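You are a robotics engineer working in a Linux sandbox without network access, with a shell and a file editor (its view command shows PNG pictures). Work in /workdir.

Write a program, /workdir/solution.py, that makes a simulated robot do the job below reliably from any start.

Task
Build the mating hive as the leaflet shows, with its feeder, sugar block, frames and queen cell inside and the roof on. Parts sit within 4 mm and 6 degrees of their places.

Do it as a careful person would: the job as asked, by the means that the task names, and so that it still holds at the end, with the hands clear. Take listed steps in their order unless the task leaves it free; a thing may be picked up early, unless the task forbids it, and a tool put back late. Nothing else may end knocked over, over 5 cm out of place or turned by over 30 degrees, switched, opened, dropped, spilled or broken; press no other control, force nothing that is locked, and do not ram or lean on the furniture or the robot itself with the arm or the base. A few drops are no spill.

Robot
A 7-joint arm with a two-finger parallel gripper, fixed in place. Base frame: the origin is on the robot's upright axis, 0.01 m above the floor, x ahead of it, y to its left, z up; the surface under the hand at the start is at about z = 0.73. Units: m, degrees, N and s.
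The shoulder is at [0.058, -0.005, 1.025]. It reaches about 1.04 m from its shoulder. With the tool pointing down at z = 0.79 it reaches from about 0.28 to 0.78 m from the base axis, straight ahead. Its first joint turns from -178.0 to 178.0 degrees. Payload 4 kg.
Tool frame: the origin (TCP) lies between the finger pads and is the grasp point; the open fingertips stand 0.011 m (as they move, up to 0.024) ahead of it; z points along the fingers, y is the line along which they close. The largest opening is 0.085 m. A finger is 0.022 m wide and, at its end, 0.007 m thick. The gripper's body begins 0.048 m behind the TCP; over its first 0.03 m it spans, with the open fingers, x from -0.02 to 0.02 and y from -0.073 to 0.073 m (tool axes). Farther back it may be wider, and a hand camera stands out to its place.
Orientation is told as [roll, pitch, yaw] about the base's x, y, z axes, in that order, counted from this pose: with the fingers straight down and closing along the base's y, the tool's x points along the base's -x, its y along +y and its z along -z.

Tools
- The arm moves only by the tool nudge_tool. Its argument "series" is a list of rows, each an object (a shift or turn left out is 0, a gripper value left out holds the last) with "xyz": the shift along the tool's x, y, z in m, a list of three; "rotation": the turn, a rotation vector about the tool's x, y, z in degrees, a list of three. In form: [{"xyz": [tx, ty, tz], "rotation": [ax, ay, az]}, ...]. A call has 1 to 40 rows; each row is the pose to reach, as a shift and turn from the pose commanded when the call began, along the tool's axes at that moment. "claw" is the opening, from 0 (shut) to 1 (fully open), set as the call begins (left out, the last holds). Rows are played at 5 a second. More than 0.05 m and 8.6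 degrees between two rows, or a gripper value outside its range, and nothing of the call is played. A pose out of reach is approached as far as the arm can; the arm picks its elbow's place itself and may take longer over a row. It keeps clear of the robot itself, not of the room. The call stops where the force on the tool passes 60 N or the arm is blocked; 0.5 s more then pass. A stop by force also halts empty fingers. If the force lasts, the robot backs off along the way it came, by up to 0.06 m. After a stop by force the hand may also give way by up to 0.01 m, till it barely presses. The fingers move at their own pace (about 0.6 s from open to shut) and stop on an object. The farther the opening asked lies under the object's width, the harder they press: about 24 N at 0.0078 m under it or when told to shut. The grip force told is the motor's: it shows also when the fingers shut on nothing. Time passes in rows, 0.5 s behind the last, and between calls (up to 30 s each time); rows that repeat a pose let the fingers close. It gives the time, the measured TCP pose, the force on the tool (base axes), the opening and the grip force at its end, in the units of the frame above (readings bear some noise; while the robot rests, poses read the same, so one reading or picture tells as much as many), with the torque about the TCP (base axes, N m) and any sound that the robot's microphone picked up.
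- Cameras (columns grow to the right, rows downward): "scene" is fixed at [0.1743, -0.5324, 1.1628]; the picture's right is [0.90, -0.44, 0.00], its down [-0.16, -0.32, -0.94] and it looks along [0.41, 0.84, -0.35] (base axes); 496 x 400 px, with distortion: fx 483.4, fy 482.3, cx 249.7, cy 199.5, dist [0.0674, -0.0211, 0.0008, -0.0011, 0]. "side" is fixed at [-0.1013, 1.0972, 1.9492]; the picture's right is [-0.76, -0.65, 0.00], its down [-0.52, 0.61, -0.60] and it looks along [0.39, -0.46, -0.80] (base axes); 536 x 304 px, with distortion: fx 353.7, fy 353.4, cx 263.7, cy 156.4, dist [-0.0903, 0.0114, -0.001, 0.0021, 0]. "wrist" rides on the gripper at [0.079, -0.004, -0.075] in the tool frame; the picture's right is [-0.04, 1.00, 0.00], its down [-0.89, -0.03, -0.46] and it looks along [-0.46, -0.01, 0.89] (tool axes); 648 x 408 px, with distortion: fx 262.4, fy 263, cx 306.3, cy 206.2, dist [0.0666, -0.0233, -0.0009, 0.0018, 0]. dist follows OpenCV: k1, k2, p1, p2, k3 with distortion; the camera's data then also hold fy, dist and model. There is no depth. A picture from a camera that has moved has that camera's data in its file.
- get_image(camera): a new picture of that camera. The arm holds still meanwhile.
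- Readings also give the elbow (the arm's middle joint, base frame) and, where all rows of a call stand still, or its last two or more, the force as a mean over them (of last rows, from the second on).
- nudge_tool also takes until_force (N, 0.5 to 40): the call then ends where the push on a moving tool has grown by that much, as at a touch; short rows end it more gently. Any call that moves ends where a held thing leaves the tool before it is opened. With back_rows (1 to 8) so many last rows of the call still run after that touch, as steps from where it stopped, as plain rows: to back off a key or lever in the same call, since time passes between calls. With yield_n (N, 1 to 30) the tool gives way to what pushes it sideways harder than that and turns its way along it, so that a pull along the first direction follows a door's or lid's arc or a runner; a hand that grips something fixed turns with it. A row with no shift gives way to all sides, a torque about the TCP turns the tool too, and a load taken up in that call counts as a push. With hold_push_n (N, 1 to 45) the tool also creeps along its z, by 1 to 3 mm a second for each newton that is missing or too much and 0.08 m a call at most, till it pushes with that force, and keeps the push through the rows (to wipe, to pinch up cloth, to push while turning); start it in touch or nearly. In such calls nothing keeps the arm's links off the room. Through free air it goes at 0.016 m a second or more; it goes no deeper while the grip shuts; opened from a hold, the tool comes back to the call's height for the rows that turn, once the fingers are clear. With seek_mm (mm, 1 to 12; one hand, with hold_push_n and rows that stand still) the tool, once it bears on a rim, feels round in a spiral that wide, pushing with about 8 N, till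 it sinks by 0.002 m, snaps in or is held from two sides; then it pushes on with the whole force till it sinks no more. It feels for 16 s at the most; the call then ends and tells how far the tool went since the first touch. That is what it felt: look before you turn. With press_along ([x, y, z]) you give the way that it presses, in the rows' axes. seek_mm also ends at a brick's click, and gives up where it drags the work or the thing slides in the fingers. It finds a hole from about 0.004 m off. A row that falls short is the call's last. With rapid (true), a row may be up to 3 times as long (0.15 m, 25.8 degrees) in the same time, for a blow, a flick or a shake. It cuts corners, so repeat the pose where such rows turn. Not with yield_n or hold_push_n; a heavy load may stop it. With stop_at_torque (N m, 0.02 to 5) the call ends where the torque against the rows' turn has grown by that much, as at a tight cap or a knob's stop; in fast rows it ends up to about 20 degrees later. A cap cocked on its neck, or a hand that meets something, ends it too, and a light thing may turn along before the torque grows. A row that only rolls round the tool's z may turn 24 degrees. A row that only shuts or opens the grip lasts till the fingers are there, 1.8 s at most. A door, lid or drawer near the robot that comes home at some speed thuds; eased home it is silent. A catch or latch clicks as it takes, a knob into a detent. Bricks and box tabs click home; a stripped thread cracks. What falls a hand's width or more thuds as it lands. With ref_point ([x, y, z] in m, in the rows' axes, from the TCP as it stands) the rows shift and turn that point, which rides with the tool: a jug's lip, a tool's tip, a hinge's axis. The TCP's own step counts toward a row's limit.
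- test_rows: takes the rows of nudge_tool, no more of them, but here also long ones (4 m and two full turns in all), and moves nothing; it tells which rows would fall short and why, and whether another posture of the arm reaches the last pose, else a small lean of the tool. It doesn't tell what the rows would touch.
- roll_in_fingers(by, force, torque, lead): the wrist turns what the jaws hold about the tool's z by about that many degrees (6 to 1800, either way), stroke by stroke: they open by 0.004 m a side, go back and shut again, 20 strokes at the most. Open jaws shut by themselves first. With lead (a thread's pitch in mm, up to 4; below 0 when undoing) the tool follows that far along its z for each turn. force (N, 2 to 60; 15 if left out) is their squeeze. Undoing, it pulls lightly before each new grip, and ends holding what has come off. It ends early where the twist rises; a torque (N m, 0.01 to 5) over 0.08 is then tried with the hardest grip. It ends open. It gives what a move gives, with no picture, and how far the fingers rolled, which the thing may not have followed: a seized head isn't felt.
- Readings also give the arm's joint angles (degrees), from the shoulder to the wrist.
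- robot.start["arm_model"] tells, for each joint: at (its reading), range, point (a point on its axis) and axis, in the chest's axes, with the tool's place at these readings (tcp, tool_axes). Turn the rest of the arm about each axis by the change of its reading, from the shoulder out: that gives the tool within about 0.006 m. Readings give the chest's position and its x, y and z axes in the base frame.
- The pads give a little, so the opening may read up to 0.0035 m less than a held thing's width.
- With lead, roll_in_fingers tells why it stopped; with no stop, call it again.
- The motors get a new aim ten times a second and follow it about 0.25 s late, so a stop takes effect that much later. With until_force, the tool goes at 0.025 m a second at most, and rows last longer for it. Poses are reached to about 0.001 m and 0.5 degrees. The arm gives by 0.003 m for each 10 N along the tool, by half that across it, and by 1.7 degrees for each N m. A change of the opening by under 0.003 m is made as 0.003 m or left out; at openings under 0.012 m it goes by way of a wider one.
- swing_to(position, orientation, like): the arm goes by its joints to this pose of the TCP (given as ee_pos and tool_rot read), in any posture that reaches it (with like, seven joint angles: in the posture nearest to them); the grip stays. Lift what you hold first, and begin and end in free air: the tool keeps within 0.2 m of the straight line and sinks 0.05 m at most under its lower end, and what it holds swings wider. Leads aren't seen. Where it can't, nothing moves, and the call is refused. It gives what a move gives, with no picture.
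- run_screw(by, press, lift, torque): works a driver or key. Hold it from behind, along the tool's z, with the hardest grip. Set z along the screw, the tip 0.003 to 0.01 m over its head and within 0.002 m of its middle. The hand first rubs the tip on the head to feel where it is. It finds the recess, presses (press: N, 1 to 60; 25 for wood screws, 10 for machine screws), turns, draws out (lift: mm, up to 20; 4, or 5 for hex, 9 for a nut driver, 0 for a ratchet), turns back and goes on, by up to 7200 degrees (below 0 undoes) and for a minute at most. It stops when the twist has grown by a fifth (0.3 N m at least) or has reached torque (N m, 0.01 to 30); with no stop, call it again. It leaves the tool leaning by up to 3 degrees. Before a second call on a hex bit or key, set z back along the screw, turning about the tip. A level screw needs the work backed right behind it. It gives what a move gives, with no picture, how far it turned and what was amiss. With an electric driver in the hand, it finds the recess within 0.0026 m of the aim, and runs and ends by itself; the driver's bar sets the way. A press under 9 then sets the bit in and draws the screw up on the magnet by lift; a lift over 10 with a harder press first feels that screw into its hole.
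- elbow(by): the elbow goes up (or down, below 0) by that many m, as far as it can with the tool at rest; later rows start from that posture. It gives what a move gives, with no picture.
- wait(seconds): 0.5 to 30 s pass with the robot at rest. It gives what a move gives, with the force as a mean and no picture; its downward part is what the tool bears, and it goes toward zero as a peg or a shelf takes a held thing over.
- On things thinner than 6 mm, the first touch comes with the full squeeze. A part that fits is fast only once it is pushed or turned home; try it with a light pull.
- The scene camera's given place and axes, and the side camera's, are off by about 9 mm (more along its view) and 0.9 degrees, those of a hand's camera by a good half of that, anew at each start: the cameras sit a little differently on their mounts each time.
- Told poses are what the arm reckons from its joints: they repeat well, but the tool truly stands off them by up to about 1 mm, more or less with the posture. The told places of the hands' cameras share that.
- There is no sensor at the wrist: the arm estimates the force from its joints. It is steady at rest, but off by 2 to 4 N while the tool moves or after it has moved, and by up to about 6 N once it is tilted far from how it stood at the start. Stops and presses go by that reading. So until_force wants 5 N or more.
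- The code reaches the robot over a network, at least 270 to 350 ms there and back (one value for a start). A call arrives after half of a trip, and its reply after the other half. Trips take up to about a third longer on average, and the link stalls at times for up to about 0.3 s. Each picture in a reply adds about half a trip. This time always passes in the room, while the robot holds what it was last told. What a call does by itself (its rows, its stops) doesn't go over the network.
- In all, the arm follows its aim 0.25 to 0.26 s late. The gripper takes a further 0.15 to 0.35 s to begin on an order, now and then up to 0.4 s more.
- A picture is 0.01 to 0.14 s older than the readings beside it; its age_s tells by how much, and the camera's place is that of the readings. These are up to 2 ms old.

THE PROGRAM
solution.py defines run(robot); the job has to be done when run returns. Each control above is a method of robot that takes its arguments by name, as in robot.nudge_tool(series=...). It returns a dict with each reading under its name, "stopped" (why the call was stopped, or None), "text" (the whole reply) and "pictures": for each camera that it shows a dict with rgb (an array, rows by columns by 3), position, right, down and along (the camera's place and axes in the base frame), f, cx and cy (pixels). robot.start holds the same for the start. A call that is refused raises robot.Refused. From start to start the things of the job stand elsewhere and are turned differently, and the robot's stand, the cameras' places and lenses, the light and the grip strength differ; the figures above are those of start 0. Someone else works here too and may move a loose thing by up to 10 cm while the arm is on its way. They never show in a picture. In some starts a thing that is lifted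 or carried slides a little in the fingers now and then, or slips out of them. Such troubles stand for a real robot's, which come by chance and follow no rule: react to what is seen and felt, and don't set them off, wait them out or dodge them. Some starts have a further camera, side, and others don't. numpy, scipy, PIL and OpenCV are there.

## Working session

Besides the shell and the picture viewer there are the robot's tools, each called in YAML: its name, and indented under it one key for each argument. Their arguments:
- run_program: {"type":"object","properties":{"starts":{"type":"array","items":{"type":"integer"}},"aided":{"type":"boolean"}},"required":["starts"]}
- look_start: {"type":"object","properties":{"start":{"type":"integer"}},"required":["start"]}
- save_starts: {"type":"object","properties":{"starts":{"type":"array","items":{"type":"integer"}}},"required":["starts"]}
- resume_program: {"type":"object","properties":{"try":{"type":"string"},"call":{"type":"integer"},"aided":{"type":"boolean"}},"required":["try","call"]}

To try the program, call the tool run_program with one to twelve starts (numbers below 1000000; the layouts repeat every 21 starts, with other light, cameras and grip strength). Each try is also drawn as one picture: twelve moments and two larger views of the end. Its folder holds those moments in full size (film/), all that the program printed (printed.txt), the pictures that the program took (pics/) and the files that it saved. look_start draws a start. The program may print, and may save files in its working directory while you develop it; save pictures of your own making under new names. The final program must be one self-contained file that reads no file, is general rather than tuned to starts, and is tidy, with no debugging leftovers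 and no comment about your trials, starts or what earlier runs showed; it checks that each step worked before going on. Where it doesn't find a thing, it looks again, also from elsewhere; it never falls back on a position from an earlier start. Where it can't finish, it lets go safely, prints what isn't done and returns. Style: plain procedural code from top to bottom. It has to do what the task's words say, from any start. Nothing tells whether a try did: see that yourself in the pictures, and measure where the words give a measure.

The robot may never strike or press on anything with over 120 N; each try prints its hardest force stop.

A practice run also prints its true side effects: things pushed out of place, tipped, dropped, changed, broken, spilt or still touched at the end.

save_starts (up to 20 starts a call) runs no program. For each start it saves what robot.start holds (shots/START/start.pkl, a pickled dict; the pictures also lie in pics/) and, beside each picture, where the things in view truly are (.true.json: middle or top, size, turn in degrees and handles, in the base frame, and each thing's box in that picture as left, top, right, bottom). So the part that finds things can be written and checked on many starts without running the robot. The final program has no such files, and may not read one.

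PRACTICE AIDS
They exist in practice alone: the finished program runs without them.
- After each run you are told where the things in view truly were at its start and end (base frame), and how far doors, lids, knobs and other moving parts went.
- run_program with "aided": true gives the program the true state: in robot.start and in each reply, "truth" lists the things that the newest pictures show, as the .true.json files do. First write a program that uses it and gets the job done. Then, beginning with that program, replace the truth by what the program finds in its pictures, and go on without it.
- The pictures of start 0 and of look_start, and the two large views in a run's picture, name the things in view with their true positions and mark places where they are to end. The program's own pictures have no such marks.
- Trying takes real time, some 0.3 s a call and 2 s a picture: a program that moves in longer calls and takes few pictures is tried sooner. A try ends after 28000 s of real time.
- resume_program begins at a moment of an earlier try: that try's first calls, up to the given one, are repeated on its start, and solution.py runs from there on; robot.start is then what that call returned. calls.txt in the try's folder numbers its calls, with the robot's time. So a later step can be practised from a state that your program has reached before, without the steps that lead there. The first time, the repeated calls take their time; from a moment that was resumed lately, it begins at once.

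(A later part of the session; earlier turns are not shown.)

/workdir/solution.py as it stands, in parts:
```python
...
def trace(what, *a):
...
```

```bash
cd /workdir && cp solution.py /tmp/sol_014.py && cp -r src /tmp/src_014 && cat > sm.sh <<'E'
#!/bin/sh
# short account of the steps that needed more than one go
for d in "$@"; do echo "$d:"; awk '/PLAN/{k=substr($4,3,3); s=s " <" k ($0~/PARK/?"P":"") ($0~/SLIDE/?"S":"") ">"; n++} /lowered/{s=s " " $5 ($6=="STOP"?"!":""); n++} /SLID /{s=s " s"} /PRINT/{s=s " T"; n++} /SOUGHT/{s=s " SK"} /neighbour/{s=s " NB"; n++} /PLACED/{if(n>3) print "  " $1, s; s=""; n=0} END{if(n>1) print "  END", s}' $d/trace.txt | cut -c1-260; done
E
chmod +x sm.sh; ./sm.sh runs/014_*; grep -h "SOUGHT" runs/014_*/trace.txt | cut -c20-150 | tr -s ' ' | sed 's/array//g'
```

```text
runs/014_start44:
  91  <sug> T <sug> T <sug> 41.6 0.2
runs/014_start47:
  97  <sugP> 0.5 0.5! <sug> 41.7 s -0.0!
  229  <ent> s 95.2! 95.0! 94.9! 94.7! 95.2 92.2! T s 9.1 -0.1 <ent> s 89.0 1.0
  310  <sid> s 99.0! s 94.9! s 99.1! 88.5 1.0
  519  <covP> T SK <covP> T SK <covP> 2.0 -0.1 <cov> T SK <cov> 1.5 -0.0
  635  <roo> 6.7 0.3 <roo> s 10.9 0.6
runs/014_start48:
  67  <fee> T <fee> T <fee> T <fee> 3.0 1.4
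  208  <sid> 103.2! 89.3 0.4
  356  <cov> T SK <cov> 1.4 0.5
  436  <que> T SK <que> 15.9 0.6
runs/014_start49:
  214  <sidP> 88.5 0.6 <sidP> 87.8 -0.2 <sid> T SK <sid> 88.7 0.7
  536  <roo> 16.2! 16.5! 15.4! 16.2! s 16.3! 16.6! T 0.6 0.2 <roo> 8.2 0.6
runs/014_start50:
  61  <fee> NB SK T <fee> 1.9 0.5
  149  <entS> <ent> 87.7 0.7
runs/014_start51:
  332  <cov> T <cov> T <cov> 1.1 0.1
runs/014_start52:
  177  <sidP> s 88.1 -0.7 <sid> 88.3 1.3
  539  <roo> s s 7.9 -0.5 <roo> 7.6 -0.1 <roo> s 7.8 1.5 <roo> 7.7 1.9 <roo> 7.5 1.5!
runs/014_start53:
  113  <end> s 86.9 s 21.3! 88.6 s 0.2
  150  <entS> <ent> 88.8 0.7
  240  <sidS> <sidP> 88.1 0.4 <sid> 87.4 0.1
  460  <que> 15.5 7.7! 14.8 7.2! 15.7 7.6! 15.2 0.1
runs/014_start54:
  242  <sid> 94.7! 93.4 s 92.9 s 95.2 s 96.1! 96.2! T s 22.4! s 10.1 0.9 <sid> s 88.2 s -0.2
  315  <fra> T SK <fra> 76.9 0.4
  438  <cov> T SK <cov> 1.5 0.6
cover 0.81/512/1.00 [ -0.6 -0.1 -128.0 0.7 1.8 0.1] tilt 0 true [(([ 0.7, -0.8, -1.9]), 0)] pic 147
cover 0.80/513/1.00 [ -1.0 -0.6 -96.0 0.3 0.6 0.1] tilt 0 true [(([ 0.4, -0.7, -2.2]), 0)] pic 153
cover 0.81/515/1.00 [ -0.6 0.7 -62.4 0.1 -0.0 -0.1] tilt 0 true [(([-0.5, -0.4, -2.1]), 0)] pic 165
cover 0.93/484/0.99 [ -0.6 1.7 -69.2 0.1 0.2 0.3] tilt 0 true [(([ 0.8, -0.4, -0.2]), 0)] pic 113
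queen cell 0.64/104/1.00 [ -2.8 3.6 -58.9 2.6 3.0 -0.2] tilt 4 true [(([-0.0, -0.1, -0.7]), 0)] pic 137
side wall 0.89/208/0.99 [ 0.0 -0.2 -52.3 0.2 0.1 -0.2] tilt 0 true [(([157.3, 308.5, -9.6]), 0), (([ 1.3, 0.5, 
floor 0.85/1421/0.94 [ 58.8 -24.3 -0.0 0.0 -0.0 0.6] tilt 0 true [(([0.5, 0.9, 0.2]), 0)] pic 14
entrance wall 0.88/111/0.98 [ 1.7 0.7 -36.2 -0.0 -0.2 0.0] tilt 0 true [(([-2.1, -1.3, 0.1]), 0)] pic 46
frame 0.67/273/1.00 [ 0.6 -6.3 -49.7 -4.6 22.2 -178.5] tilt 15 L true [(([-1.6, 5.4, 2.0]), 20), (([ 11.4, -59
cover 0.89/481/1.00 [ 1.3 -0.4 -100.3 0.0 0.2 0.6] tilt 0 true [(([-0.6, -0.7, 0.1]), 0)] pic 141
```

```bash
cd /workdir && ls && wc -l src/* && cat mk.sh && cat dev.py
```

```text
__pycache__
aid.py
c1.py
cal.pkl
d1.py
dev.py
ed.py
ex1.py
ex2.py
ex3.py
ex4.py
ex_lib.py
fake.py
fit0.py
fit1.py
fit2.py
g1.py
g2.py
kin.py
lay.py
leaf.pkl
lg.py
lib0.py
mk.sh
p1.py
p2.py
p3.py
pics
rect.py
runs
shots
sm.sh
solution.py
src
st.py
start0
t.py
t1.py
t2.py
tl.py
v
vt.py
   79 src/a_geom.py
  140 src/b_models.py
  360 src/c_vision.py
  225 src/d_motion.py
  264 src/e_plan.py
  169 src/f_look.py
  203 src/g_find.py
  299 src/h_job.py
 1739 total
#!/bin/sh
cd /workdir; cat src/*.py "$@" > solution.py; python -m py_compile solution.py && wc -l solution.py


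import pickle as _pickle, time as _time, traceback as _tb
np.set_printoptions(precision=1, suppress=True, linewidth=190, floatmode='fixed')
_run = run
_K6 = np.array([1e3, 1e3, 1e3, 57.3, 57.3, 57.3])
_TR = []
def _r(r): return '%.2f/%d/%.2f' % (r['support'], r['expected'], r['paint'])
def _say(*a):
    _TR.append('%4d %6.1f ' % (NOW['L'].calls, NOW['L'].t) + ' '.join(str(x) for x in a)); open('trace.txt', 'a').write(_TR[-1] + '\n')
def _own(T, g): return np.r_[g[:3] @ T[:3, :3], g[3:] @ T[:3, :3]] * _K6
def trace(what, *a):
    if what == 'grip':
        h = NOW['held']; tool = tool_of(NOW['view']); T = a[0][0]['pose']
        _say('  grip', '%d' % a[0][0]['expected'], *['%.2f' % r['sharp'] for r in a[0]], 'SLID %d %s' % (a[1], _own(tool, gap(T, a[0][a[1]]['pose']))) if a[1] else '', 'pic', NOW['L'].pics)
    elif what in ('confirm', 'track', 'guide', 'neighbour', 'gripped', 'examine'): _say(' ', what, a[0]['kind'], *[x for r in a[1:] for x in (_r(r), _own(a[0]['pose'], gap(a[0]['pose'], r['pose'])))], 'pic', NOW['L'].pics)
    elif what == 'guesses': _say(' guesses', a[0]['kind'], *['%.2f%s' % (merit(r), 'L' * ('leaning' in r)) for r in sorted(a[1], key=merit)[::-1][:5]])
    elif what == 'floor': _say(' floor', _r(a[0]))
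    elif what == 'known':
        TT = _truth(NOW['L'].truths); _say('KNOWN', len(THINGS), missing(), *['%s %s' % (t['kind'], e) for t in THINGS if (e := _err(t, TT)) is not None and (size(e[:3]) > 4 or abs(e[3]) > 2)])
    elif what == 'sought':
        t = dict(kind=a[0]['kind'], pose=a[1]['pose']); c = extent(t['kind'], t['pose']); c = (c.max(0) + c.min(0)) / 2
        _say('SOUGHT', t['kind'], _r(a[1]), gap(a[0]['pose'], t['pose']) * _K6, 'tilt %.0f' % np.degrees(np.arccos(np.clip(t['pose'][2, 2], -1, 1))), 'L' * ('leaning' in a[1]), 'true', [((np.array(q['t']['centre']) - c) * 1e3, q['t']['tilt']) for q in _truth(NOW['L'].truths[-3:]) if q['kind'] == t['kind']], 'pic', NOW['L'].pics)
    elif what == 'closed': _say(' closed', '%.1f of %.1f' % (NOW['width'] * 1e3, a[1]['width'] * 1e3), 'F', NOW['force'])
    elif what == 'aim': _say(' aim', _own(a[0]['pose'], a[1]), 'arm', _own(a[0]['pose'], gap(NOW['aim'], NOW['tool'])), 'F', NOW['force'])
    elif what == 'lowered': _say(' lowered, left %.1f' % (a[2] * 1e3), 'free' if a[3] else 'STOP', _own(a[0]['pose'], gap(pose_of(a[1]), a[0]['pose'])), 'arm', _own(a[0]['pose'], gap(NOW['aim'], NOW['tool'])), 'F', NOW['force'])
    elif what == 'plan':
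        p = a[1]; _say('PLAN', a[0], p and 'cost %.1f width %.1f tilt %.0f %s' % (p['cost'], p['grasp']['width'] * 1e3, np.degrees(np.arccos(-p['grasp']['tool'][2, 2])), 'PARK' if p.get('parking') else 'SLIDE' if 'way' in p else ''), 'q', np.array(NOW['joints']))
    elif what == 'placed':
        F = [t for t in _truth([NOW['L'].truth]) if t['kind'] == 'floor']
        for t in _truth([NOW['L'].truth]):
            if t['kind'] == a[0]['kind'] and size(t['pose'][:2, 3] - a[0]['pose'][:2, 3]) < 0.015: _say('PLACED', t['kind'], _own(a[0]['pose'], gap(a[0]['pose'], t['pose']))[:3], 'tilt', t['t']['tilt'], 'z', F and (t['pose'][2, 3] - F[0]['pose'][2, 3]).round(4))
    elif what == 'calibrated': _say('CAL', *['%d' % (100 * merit(r)) for r in a[0]], 'discord %.1f' % a[1], gap(np.eye(4), NOW['eye fix']) * _K6, 'z %.4f' % a[2][2, 3])
    else: _say(what, *a)
_print = print
def print(*a): _print(*a); _say('PRINT', *a)
_KIND={'hive floor':'floor','notched hive wall':'side wall','entrance wall':'entrance wall','end wall':'end wall','comb frame':'frame','queen excluder':'excluder','hive feeder':'feeder','sugar block':'sugar block','inner cover':'cover','queen cell':'queen cell','feed hole bung':'bung','hive roof':'roof','plug block':'plug block','hive parts stand':'stand','leaflet':'leaflet'}
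def _truth(lists):
    out = []
    for l in lists:
        new = []
        for t in l or []:
            if t['name'] in _KIND:
                k = _KIND[t['name']]; P = upright(np.r_[t['centre'][:2], t['foot_top_z'][0]], t['yaw'] * DEG)
                if k == 'floor': P = P @ pose([0.016, 0, 0])
                if k == 'leaflet': P = P @ pose([0, -0.0225, 0.1328], spin([60.1 * DEG, 0, 0]))
                new.append(dict(kind=k, pose=P, t=t))
        out = [o for o in out if not any(n['kind'] == o['kind'] and (n['kind'] not in ('frame', 'side wall') or size(n['pose'][:3, 3] - o['pose'][:3, 3]) < 0.015) for n in new)] + new
    return out
def _err(t, TT):
    c = [q for q in TT if q['kind'] == t['kind']]
    if not c: return None
    q = min(c, key=lambda q: size(q['pose'][:3, 3] - t['pose'][:3, 3])); g = gap(q['pose'], t['pose']) * _K6
    s = 360 / symmetries(t['kind'], np.eye(4)); a = 0 if t['kind'] in ROUND else (np.degrees(yaw_of(t['pose'] @ inv(q['pose']))) + s / 2) % s - s / 2
    return np.r_[g[:3], a]
class _Log:
    def __init__(s, robot):
        s._r = robot; s.Refused = robot.Refused; s.start = robot.start; s.log = [('start', {}, s._slim(robot.start), None)]; s.calls = 0; s.pics = 0; s.t = 0; s.truths = [robot.start.get('truth')]; s.truth = None
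    def _slim(s, r):
        r = dict(r); r['pictures'] = {k: {a: b for a, b in p.items() if a != 'rgb'} for k, p in r.get('pictures', {}).items()}; return r
    def __getattr__(s, name):
        def call(**kw):
            NOW['L'] = s
            r = getattr(s._r, name)(**kw); s.calls += 1; s.t = r.get('t', s.t); x = dict(tool=NOW.get('tool'), width=NOW.get('width'), tag=NOW.get('tag'))
            if name == 'get_image':
                s.pics += 1; s.truth = r.get('truth'); s.truths.append(s.truth)
                x.update(things=[dict(t, held=t is NOW['held']) for t in THINGS], fix=NOW['eye fix'], table=NOW['table'])
            s.log.append((name, kw, s._slim(r), x))
            odd = [l for l in r['text'].split('\n') if name != 'elbow' and any(w in l for w in ('sound', 'heard', 'thud', 'click', 'out of reach'))]
            if odd or (r.get('stopped') and 'row\'s line' not in r['stopped']): _say('!!', name, r.get('stopped'), odd)
            return r
        return call
def run(robot):
    L = _Log(robot); t0 = _time.time()
    try: _run(L)
    except Exception: _print(_tb.format_exc()[-700:]); _say(_tb.format_exc())
    finally:
        _pickle.dump(L.log, open('log.pkl', 'wb')); _print('real', round(_time.time() - t0), 'cpu', round(_time.process_time()), 'pictures', L.pics, 'sim', round(L.t))
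```

```bash
cd /workdir && cat src/h_job*
```

```text
# ---------------------------------------------------------------- taking and placing a part

SQUEEZE = 8 * MM
PROBES = np.array([(0, 0, 0), (0, 0, 0), (1, 0, 0), (-1, 0, 0), (0, 1, 0), (0, -1, 0)]) * 1.2 * MM
SETTLES = {"end wall": 12, "entrance wall": 12, "side wall": 12, "sugar block": 12,  # mm from which a part that is
           "frame": 6, "excluder": 6, "bung": 4.7, "queen cell": 6, "roof": 7}  # let go can only end in its place

# A part comes down a little aside and atilt, and is laid against what guides it, one side after the other.
# Each row (mm): shift along it, shift outward, height over its gate, dip of one end, dip of the outer side.
WALL_ENTRY = [(-2, -2, 4, 0, 0), (-2, -2, -3, 0, 0), (-2, 1, -3, 0, 0), (-2, 1, -6, 3, 0),
              (1.3, 1, -6, 3, 0), (1.3, 1, -11, 1.5, 0), (0, 0, -18, 0, 0)]
LID_ENTRY = [(-2, -2, 9, 3, 3), (-2, -2, 2.5, 3, 3), (1.6, -2, 2.5, 3, 3), (1.6, -2, -0.3, 0, 2.7),
             (0, 1.6, -0.3, 0, 2.7), (0, 1.6, -3.5, 0, 0), (0, 0, -4.5, 0, 0)]
ENTRIES = {"end wall": WALL_ENTRY, "entrance wall": WALL_ENTRY, "side wall": WALL_ENTRY, "cover": LID_ENTRY,
           "roof": np.array(LID_ENTRY) * [-2, -2, 1.3, 1.3, 1.3],
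           "feeder": [(0, 1, 4, 0, 0), (0, 1, -3.5, 0, 0), (0, 0, -4, 0, 0)]}


def entry(kind, place):
    """The poses, in its place's axes, by which a part enters that place."""
    seat, straight = place["seat"], [(0, 0, 4, 0, 0), (0, 0, max(-12, 1 - place["gate"] / MM), 0, 0)]
    rows = ENTRIES.get(kind, straight) if place["base"] and place["base"]["kind"] == "floor" else straight
    out = unit(seat[:3, 3] * [1, 1, 0] + [0, 1e-6, 0])
    along = np.cross(out, UP)
    length, width = (extent(kind, pose(axes=seat[:3, :3])) @ np.c_[along, out]).max(0)
    return [inv(seat) @ nudged(seat, np.r_[a * along + b * out + (place["gate"] + height) * UP,
                                           np.cross(UP, along * end / length + out * side / width)])
            for a, b, height, end, side in np.array(rows) * MM]


def holding():
    """Whether the part is still between the fingers."""
    held = NOW["held"]
    return held is not None and held["width"] - NOW["width"] < min(0.003, held["width"] / 2)


def let_go(robot):
    NOW["held"] = None
    set_opening(robot, NOW["width"] + 2 * RELEASE)


def take(robot, thing, grasp):
    """Close the fingers on a thing."""
    opening, seen = grasp["width"] + 2 * grasp["play"], all_of("floor")[0] if "seat" in thing else thing
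    rise(robot)
    set_opening(robot, opening)
    if not (confirm(robot, seen, approach(thing["pose"] @ grasp["tool"], opening)[0]) and review(robot, thing["pose"])):
        raise Trouble("something had been moved")
    way = approach(thing["pose"] @ grasp["tool"], opening)
    above = [T for T in way if T[2, 3] > extent(thing["kind"], thing["pose"])[:, 2].max() + 0.035] or way[:1]
    travel(robot, way[0])
    if not (feel(robot, above) and track(look(robot), seen)):
        raise Trouble(f"the way to the {thing['kind']} isn't as it was")
    tool = thing["pose"] @ grasp["tool"]
    if not feel(robot, [shifted(tool, -tool[:3, 2] * size(gap(tool, above[-1])[:3])), tool], 0.003):
        seen["lost"] = True
        raise Trouble(f"the fingers met something at the {thing['kind']}")
    set_opening(robot, grasp["width"] - SQUEEZE)
    trace("closed", thing, grasp)
    if not -min(0.004, grasp["width"] / 2) < NOW["width"] - grasp["width"] < 0.003:
        set_opening(robot, opening)
        seen["lost"] = True
        raise Trouble(f"the fingers missed the {thing['kind']}")


def pick(robot, thing, grasp):
    """Take a part, see how it sits between the fingers and lift it."""
    take(robot, thing, grasp)
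    centred, view = inv(grasp["tool"]), look(robot)
    grip = nudged(centred, gap(centred, inv(NOW["tool"]) @ thing["pose"]) * [1, 0, 1, 0, 1, 0])
    result = fit_grip(view, thing["kind"], NOW["tool"] @ grip, [0.5, 0.5, 0.3, 0.2, 0.1, 0.25], [1, 0, 0])
    trace("gripped", thing, result)
    if result["expected"] > 20 and result["support"] < 0.25:
        let_go(robot)
        thing["lost"] = True
        raise Trouble(f"the {thing['kind']} doesn't sit right between the fingers")
    thing["origin"], thing["width"], NOW["held"] = origin_of(thing), NOW["width"], thing
    learn_grip(view, result["pose"])
    rise(robot)


def slide_hive(robot, plan):
    """Draw the hive over the table by one of its posts or parts."""
    floor = all_of("floor")[0]
    take(robot, plan["thing"], plan["grasp"])
    grip = inv(NOW["aim"]) @ floor["pose"]
    feel(robot, [T @ inv(plan["way"][0]) @ NOW["aim"] for T in plan["way"][1:]], 0.003, 20)
    T = NOW["tool"] @ grip
    relocate(floor, upright(np.r_[T[:2, 3], floor["pose"][2, 3]], yaw_of(T)))
    let_go(robot)


def inspect(robot, place):
    """Look at the held part and at what it is to go into; False if that isn't there."""
    if not holding():
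        raise Trouble(f"the {NOW['held']['kind']} slipped out")
    view = look(robot)
    return not place["base"] or track(view, place["base"])


def standing_out(thing, T):
    """How far a thing's highest corner stands above where it would be at the pose T."""
    return (extent(thing["kind"], thing["pose"]) - extent(thing["kind"], T))[:, 2].max()


def over(place):
    """The way of the hand that brings the held part down to just over its place."""
    return way_out(raised(pose_of(place), place["gate"] + HOVER) @ inv(NOW["held"]["grip"]), load())[::-1]


def line_up(robot, place):
    """Bring the held part just over its place; gives the pose to aim at, or None if it doesn't get there."""
    travel(robot, over(place)[0])
    if not feel(robot, over(place)):
        return None
    for _ in range(4):
        if not inspect(robot, place):
            return None
        target = pose_of(place)
        if place["base"] and place["base"]["kind"] == "floor":
            target = shifted(target, guide_offset(NOW["view"], NOW["held"]["kind"]))
        tool = raised(target, place["gate"] + HOVER) @ inv(NOW["held"]["grip"])
        trace("aim", NOW["held"], gap(NOW["aim"], tool))
        if near(NOW["aim"], tool, 0.0025, 1):
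            break
        feel(robot, [tool])
    return shifted(target, -0.6 * gap(NOW["aim"], NOW["tool"])[:3] * [1, 1, 0])


def lower_in(robot, place, probe):
    """Lower the held part into its place, aiming aside by `probe`; if it catches, lift it out and give False."""
    held, target = NOW["held"], line_up(robot, place)
    if target is None:
        return False
    target = target @ pose(probe)
    for way, pace in (([target @ T for T in entry(held["kind"], place)], 0.0015), ([raised(target, -0.002)], 0.003)):
        free = feel(robot, [T @ inv(held["grip"]) for T in way], pace if place["gate"] > 0.03 else 0.0015, 7)
        there = inspect(robot, place)
        trace("lowered", held, place, standing_out(held, pose_of(place)), free)
        if not there or standing_out(held, way[-1]) > 0.004:
            break
    left = standing_out(held, pose_of(place))
    if there and left < (SETTLES.get(held["kind"], 3.5) if place["base"] else 8) * MM:
        return True
    move(robot, [raised(NOW["aim"], max(place["gate"] - left, 0) + HOVER)], pace=0.004)
    return False


def best_place(places):
    """Of these places, one where the held part is easily put with the grip it has."""
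    held, found = NOW["held"], []
    grasp, obstacles = dict(tool=inv(held["grip"]), width=held["width"]), boxes_of(all_but(held))
    costs = [effort(pose_of(p) @ grasp["tool"], p["gate"], 1.1) + p.get("crowding", 0) for p in places]
    for k in np.argsort(costs):
        if costs[k] == np.inf or len(found) == 12:
            break
        if (cost := costs[k] + place_cost(held, pose_of(places[k]), grasp, obstacles, -MM)) < np.inf:
            found.append((cost, k))
    if not found:
        raise Trouble(f"the {held['kind']} can't be placed with this grip")
    return places[min(found)[1]]


def put_down(robot, places):
    """Bring the held part to the best of these places and let go of it there."""
    held = NOW["held"]
    for probe in PROBES:
        rise(robot)
        place = best_place(places)
        if (not place["base"] or confirm(robot, place["base"], over(place)[0])) and lower_in(robot, place, probe):
            let_go(robot)
            held["pose"] = pose_of(place)
            return
    raise Trouble(f"the {held['kind']} doesn't go in")


def free_hand(robot):
    """Put back what the hand still holds, or note that it has slipped out; then lift the hand."""
    held = NOW["held"]
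    if holding():
        put_down(robot, [held.pop("origin")] if "origin" in held else parking_places(held))
    elif held:
        held["lost"], NOW["held"] = True, None
        set_opening(robot, held["width"] + 2 * RELEASE)
    rise(robot)


def press_home(robot, kind, T):
    """Press with the shut fingers on the top of a part until it is at the pose T."""
    top = put(T, UP * extent(kind)[:, 2].max())
    tool = eased(from_polar(*polar(pose(top + 0.04 * UP))[:3]))
    tips = put(tool, corners(carried(0)[:2]))
    touch = shifted(tool, top - tips[tips[:, 2] < tips[:, 2].min() + MM].mean(0))
    set_opening(robot, 0)
    travel(robot, way_out(raised(touch, 0.015), load())[-1])
    for force in (30, 40):
        feel(robot, [raised(touch, 0.008)])
        feel(robot, [raised(touch, -0.028)], 0.001, force)
        trace("pressed", gap(touch, NOW["tool"])[:3] * 1e3, NOW["force"], NOW["stopped"][:30])
        left = gap(touch, NOW["tool"])[2]
        move(robot, [raised(touch, 0.015)], pace=0.004)
        if left < 1.5 * MM:
            break


# ---------------------------------------------------------------- the job

def examine(robot, part, place):
    """Measure from two sides how a part sits in the hive; True if it is in this place."""
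    floor, middle = place["base"], extent(part["kind"]).mean(0)
    views = look_around(robot, put(part["pose"], middle), 0.24, 2)
    hive = measure(views, floor, floor["pose"], 0.004, RESTING)
    trace("examine", floor, hive)
    if convincing(hive):
        relocate(floor, hive["pose"])
    seated = measure(views, part, pose_of(place), 0.003, spread(0.003, 0.0007, 0.3, 2))
    askew = measure_freely(views, part, pose_of(place))
    trace("examine", dict(part, pose=pose_of(place)), seated, askew)
    result = askew if merit(askew) > merit(seated) + 0.12 else seated
    if convincing(result):
        part["pose"] = result["pose"]
    else:
        seek(robot, part)
    off = gap(pose(middle), inv(pose_of(place)) @ part["pose"] @ pose(middle))
    return size(off[:3]) < 4 * MM and size(off[3:5] if part["kind"] in ROUND else off[3:]) < 6 * DEG


def built_in(robot, step):
    """Whether a part sits in this step's place; it then counts as a part of the hive."""
    for part in all_of(step[0]):
        place = min(hive_places(step), key=lambda p: size(gap(part["pose"], pose_of(p))))
        if "seat" not in part and near(part["pose"], pose_of(place), 0.006, 20):
            if step[0] == "bung":
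                press_home(robot, "bung", pose_of(place))
            if examine(robot, part, place):
                part["seat"], part["pose"] = place["seat"], pose_of(place)
                update_hive()
                trace("placed", part)
                return True
    return False


def do_step(robot, steps):
    """Build in the part of the first of these steps."""
    step, stuck = steps[0], False
    for _ in range(16):
        try:
            free_hand(robot)
            for thing in all_of("floor") + all_of(step[0]):
                if "lost" in thing:
                    seek(robot, thing)
            if built_in(robot, step):
                return
            plan = next_move(steps)
            trace("plan", step, plan)
            if plan is None and stuck:
                break
            if stuck := plan is None:
                for thing in all_of(step[0]):
                    thing.update({} if "seat" in thing else dict(lost=True))
            elif "way" in plan:
                slide_hive(robot, plan)
            else:
                pick(robot, plan["thing"], plan["grasp"])
                put_down(robot, [plan["place"]] if plan["parking"] else hive_places(step))
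        except (Trouble, robot.Refused) as trouble:
            print(f"{step[0]}: {trouble}; trying again")
    raise Trouble(f"found no way to build in the {step[0]}")


def leave(robot):
    """End with the hand empty and clear of everything."""
    try:
        free_hand(robot)
    except (Trouble, robot.Refused):
        if holding():
            feel(robot, [raised(NOW["aim"], NOW["table"] - NOW["aim"][2, 3])])
            let_go(robot)
        glide(robot, way_out(NOW["aim"], load()), 0.012, 3.0)


def run(robot):
    THINGS.clear()
    NOW.update({"held": None, "eye fix": np.eye(4), "table": NOMINAL_TABLE})
    note(robot.start)
    NOW.update(aim=NOW["tool"], mount=inv(NOW["tool"]) @ camera_pose(robot.start["pictures"]["wrist"]))
    steps = list(STEPS)
    try:
        find_everything(robot)
        steps = steps_in_order()
        while steps:
            do_step(robot, steps)
            del steps[0]
        print("The hive is built.")
    except (Trouble, robot.Refused) as trouble:
        print(f"Stopped: {trouble}. Not built in:", ", ".join(step[0] for step in steps))
    leave(robot)
```

```bash
cd /workdir && cat src/a_geom* src/b_models*
```

```text
import functools
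import itertools
import re

import cv2
import numpy as np
from scipy.spatial import ConvexHull, cKDTree
from scipy.spatial.transform import Rotation

MM = 0.001
DEG = np.pi / 180
UP = np.array([0.0, 0.0, 1.0])
FINGERS_DOWN = np.diag([-1.0, 1.0, -1.0])


# ---------------------------------------------------------------- poses (4 x 4 matrices)

def pose(position=(0, 0, 0), axes=np.eye(3)):
    T = np.eye(4)
    T[:3, :3], T[:3, 3] = axes, position
    return T


def spin(vector):
    return cv2.Rodrigues(np.array(vector, float))[0]


def turn_of(axes):
    return Rotation.from_matrix(axes[:3, :3]).as_rotvec()


def upright(position, yaw=0.0):
    return pose(position, spin([0, 0, yaw]))


def yaw_of(T):
    return np.arctan2(T[1, 0] - T[0, 1], T[0, 0] + T[1, 1])


def inv(T):
    return pose(-T[:3, :3].T @ T[:3, 3], T[:3, :3].T)


def put(T, points):
    return points @ T[:3, :3].T + T[:3, 3]


def shifted(T, by):
    return pose(T[:3, 3] + by, T[:3, :3])


def raised(T, by):
    return shifted(T, UP * by)


def nudged(T, step):
    """T shifted by step[:3] and turned about its own origin by step[3:], in its parent's axes."""
    return pose(T[:3, 3] + step[:3], spin(step[3:]) @ T[:3, :3])


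def gap(A, B):
    """The step that nudges A onto B."""
    return np.r_[B[:3, 3] - A[:3, 3], turn_of(B[:3, :3] @ A[:3, :3].T)]


def size(v):
    return np.linalg.norm(v, axis=-1)


def unit(v):
    return v / np.maximum(size(v), 1e-12)[..., None]


def dot(a, b):
    return np.sum(a * b, -1)


def grid(*axes):
    return np.stack(np.meshgrid(*axes, indexing="ij"), -1).reshape(-1, len(axes))


# ---------------------------------------------------------------- the shapes of the things (mm)

def block(x0, x1, y0, y1, z0, z1, colour=None, corner=0.0, rim=None, hole=False):
    """A box whose upright edges are rounded by `corner` and whose level edges by `rim`."""
    low, high = np.sort(np.array([[x0, y0, z0], [x1, y1, z1]]) * MM, axis=0)
    return dict(middle=(low + high) / 2, half=(high - low) / 2, colour=colour, hole=hole,
                corner=corner * MM, rim=(corner if rim is None else rim) * MM)


def slab(x, y, z0, z1, *rest, **more):
    return block(-x, x, -y, y, z0, z1, *rest, **more)


def disc(radius, z0, z1, colour=None, rim=0.0, x=0.0, hole=False):
    return block(x - radius, x + radius, -radius, radius, z0, z1, colour, radius, rim, hole)


NOTCHES = [(-74.8, 9.7), (-38.8, 9.7), (-2.9, 9.7), (28.0, 6.7)]
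TEETH = [-95.25] + [x + side * half for x, half in NOTCHES for side in (-1, 1)] + [95.25]
POST = [(110, 115.9, 44, 71, 122), (88.8, 110, 65.1, 71, 122),
        (95.8, 110, 50.9, 65.1, 116), (88.8, 99.7, 44, 54.8, 116)]
RAILS = [(100, 7.4), (60, 3.3), (20, 7.4), (-20, 5.9), (-60, 7.4), (-100, 5.9)]
SHAPES = {
    "floor": [block(-149.5, 118, -73, 73, 0, 16, "brown", 1.7),
              block(-148, -117.5, -40, 40, 16, 16.2, "blue"),
              block(46.6, 51.5, -36, 36, 16, 22.4, "wood")]
             + [block(a * x0, a * x1, b * y0, b * y1, 16, z, "wood", 0.3)
                for x0, x1, y0, y1, z in POST for a in (1, -1) for b in (1, -1)],
    "stand": [slab(122.3, 125, 0, 8, "brown", 1.0)]
             + [block(x + s * g, x + s * (g + 6.5), -93.5, -6.5, 8, 29.5, "brown")
                for x, g in RAILS for s in (1, -1)]
             + [block(-70, 70, y + s * 5.9, y + s * 12.4, 8, 29.5, "brown")
                for y in (60, 105) for s in (1, -1)],
    "leaflet": [block(-210, 210, -148.5, 0, -3, 0, "white"), block(-210, 210, 0, 148.5, -3, 0)],
    "plug block": [slab(42, 22, 0, 34, "wood")],
    "feeder": [slab(23.6, 42.6, 0, 58, "orange", 5.1, 2.3),
               slab(20.7, 39.7, 3, 58, "orange", 2.0, 0.0, hole=True)],
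    "sugar block": [slab(18.5, 36, 0, 72, "white", 4.5)],
    "end wall": [slab(4.6, 50.3, 0, 100, "white", 0.9)],
    "entrance wall": [slab(4.6, 50.3, 0, 100, "blue", 0.9)],
    "side wall": [slab(95.25, 4.7, 0, 90, "green", 1.3)]
                 + [block(x0, x1, -4.7, 4.7, 90, 100, "green", 1.3)
                    for x0, x1 in zip(TEETH[::2], TEETH[1::2])],
    "frame": [slab(9.1, 64.5, 77.9, 87.6, "wood", 1.1), slab(3, 47.8, 0, 77.9)]
             + [block(-6.3, 6.3, s * 47.8, s * 53.5, 0, 77.9, "wood") for s in (1, -1)],
    "excluder": [slab(6.2, 64.5, 77.9, 87.6, "red", 1.1), slab(2.2, 53.3, 0, 77.9, "red")],
    "cover": [slab(109.1, 64.1, 0, 6, "wood", 0.45), slab(25.1, 7.8, 6, 22, "wood", 2.5),
              disc(7.2, 0, 6, "wood", x=-57.2, hole=True), disc(13.1, 0, 6, "wood", x=71.8, hole=True)],
    "bung": [disc(16.9, 5.6, 20, "brick", 0.8), disc(12, 0, 5.6)],
    "queen cell": [disc(10.5, 27.5, 42, "yellow", 0.8), disc(6.2, 19, 27.5, "yellow"), disc(4.5, 0, 19)],
    "roof": [slab(124.2, 79.4, 0, 41, "grey", 2.1), slab(39.3, 10, 41, 65, "wood", 3)],
}
SLOTS = {"side wall": [(0, 60), (0, 105)], "end wall": [(-100, -50), (-20, -50)], "excluder": [(60, -50)],
         "entrance wall": [(-100, -50), (-20, -50)], "frame": [(-60, -50), (20, -50), (100, -50)]}
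ROUND = ("bung", "queen cell")
ONE_WAY = ("floor", "hive", "stand", "full stand", "leaflet", "side wall", "cover")
TOPPLED = {"side wall": [(90, 0), (-90, 0)]}  # turns about x and y, degrees
TOPPLED |= dict.fromkeys(("feeder", "sugar block"), [(0, 90), (90, 0), (180, 0), (0, -90), (-90, 0)])
TOPPLED |= dict.fromkeys(ROUND, [(0, 90), (180, 0)])
TOPPLED |= dict.fromkeys(("end wall", "entrance wall", "frame", "excluder"), [(0, 90)])


def set_at(kind, position, **changes):
    """The blocks of a thing that stands at this position in the axes of another."""
    return [dict(b, middle=b["middle"] + position, **changes) for b in SHAPES[kind]]


def slots_for(kind):
    return [np.array([x, y, 8]) * MM for x, y in SLOTS.get(kind, [])]


SHAPES["full stand"] = (
    SHAPES["stand"] + [b for slot in slots_for("end wall") for b in set_at("end wall", slot, colour=None)]
    + [b for kind in ("frame", "excluder", "side wall") for slot in slots_for(kind) for b in set_at(kind, slot)])


def fingertip(width):
    """How far the fingertips stand ahead of the TCP at this opening."""
    return np.sqrt(0.0575 ** 2 - (width / 2 - 0.0057) ** 2) - 0.033


def hand_shape(width):
    """The hand in the tool's axes; the last three blocks are the wrist and the camera."""
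    h, t = width / 2 / MM, fingertip(width) / MM
    finger = [(11, h, h + 7.5, t - 16, t), (11, h, h + 12, t - 38, t - 16),
              (14, h + 1, h + 18, t - 46, t - 32), (19.5, h + 1, h + 31, t - 58, t - 42),
              (19.5, 6, max(h + 31, 64), -96, t - 58)]
    return ([block(-x, x, s * y0, s * y1, z0, z1) for x, y0, y1, z0, z1 in finger for s in (1, -1)]
            + [slab(20, 45, -100, -62), slab(38, 38, -150, -85), block(-60, -35, -20, 20, -128, -82),
               block(-46, 90, -48, 48, -320, -145), block(35, 70, -10, 10, -135, -95),
               block(65, 112, -27, 27, -120, -72)])


def solid(shape):
    return [b for b in shape if not b["hole"]]


def boxes(shape, T):
    """The blocks of a shape at pose T, one to a row: middle, half size and axes."""
    rows = np.array([np.r_[b["middle"], b["half"], T[:3, :3].T.ravel()] for b in solid(shape)])
    rows[:, :3] = put(T, rows[:, :3])
    return rows


def corners(rows):
    signs = grid(*[[-1, 1]] * 3)
    return (rows[:, None, :3] + (signs * rows[:, None, 3:6]) @ rows[:, 6:].reshape(-1, 3, 3)).reshape(-1, 3)


def extent(kind, T=np.eye(4)):
    """The corners of the blocks of a thing at pose T."""
    return corners(boxes(SHAPES[kind], T))


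def grounded(kind, T, z=0.0):
    """T, raised or lowered until the thing's lowest corner is at height z."""
    return raised(T, z - extent(kind, T)[:, 2].min())


def rests(kind):
    """The ways that a thing can lie on a level surface, upright first."""
    turns = [(60 if kind == "leaflet" else 0, 0)] + TOPPLED.get(kind, [])
    return [grounded(kind, pose(axes=spin([x * DEG, y * DEG, 0]))) for x, y in turns]


def clearance(first, second, enough=0.02):
    """The least distance between two sets of boxes (by separating axes), up to `enough`."""
    spans = [dot(np.abs(r[:, 6:].reshape(-1, 3, 3)).swapaxes(1, 2), r[:, None, 3:6]) for r in (first, second)]
    apart = np.abs(first[:, None, :3] - second[:, :3]) - spans[0][:, None] - spans[1]
    i, j = np.nonzero(apart.max(-1) < enough)
    if not len(i):
        return enough
    a, b = first[i, 6:].reshape(-1, 3, 3), second[j, 6:].reshape(-1, 3, 3)
    axes = np.concatenate([a, b, unit(np.cross(a[:, :, None], b[:, None])).reshape(-1, 9, 3)], 1)
    room = (np.abs(dot(axes, (first[i, :3] - second[j, :3])[:, None]))
            - dot(np.abs(axes @ a.swapaxes(1, 2)), first[i, None, 3:6])
            - dot(np.abs(axes @ b.swapaxes(1, 2)), second[j, None, 3:6]))
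    return min(enough, np.where(size(axes) > 0.5, room, -1).max(1).min())
```

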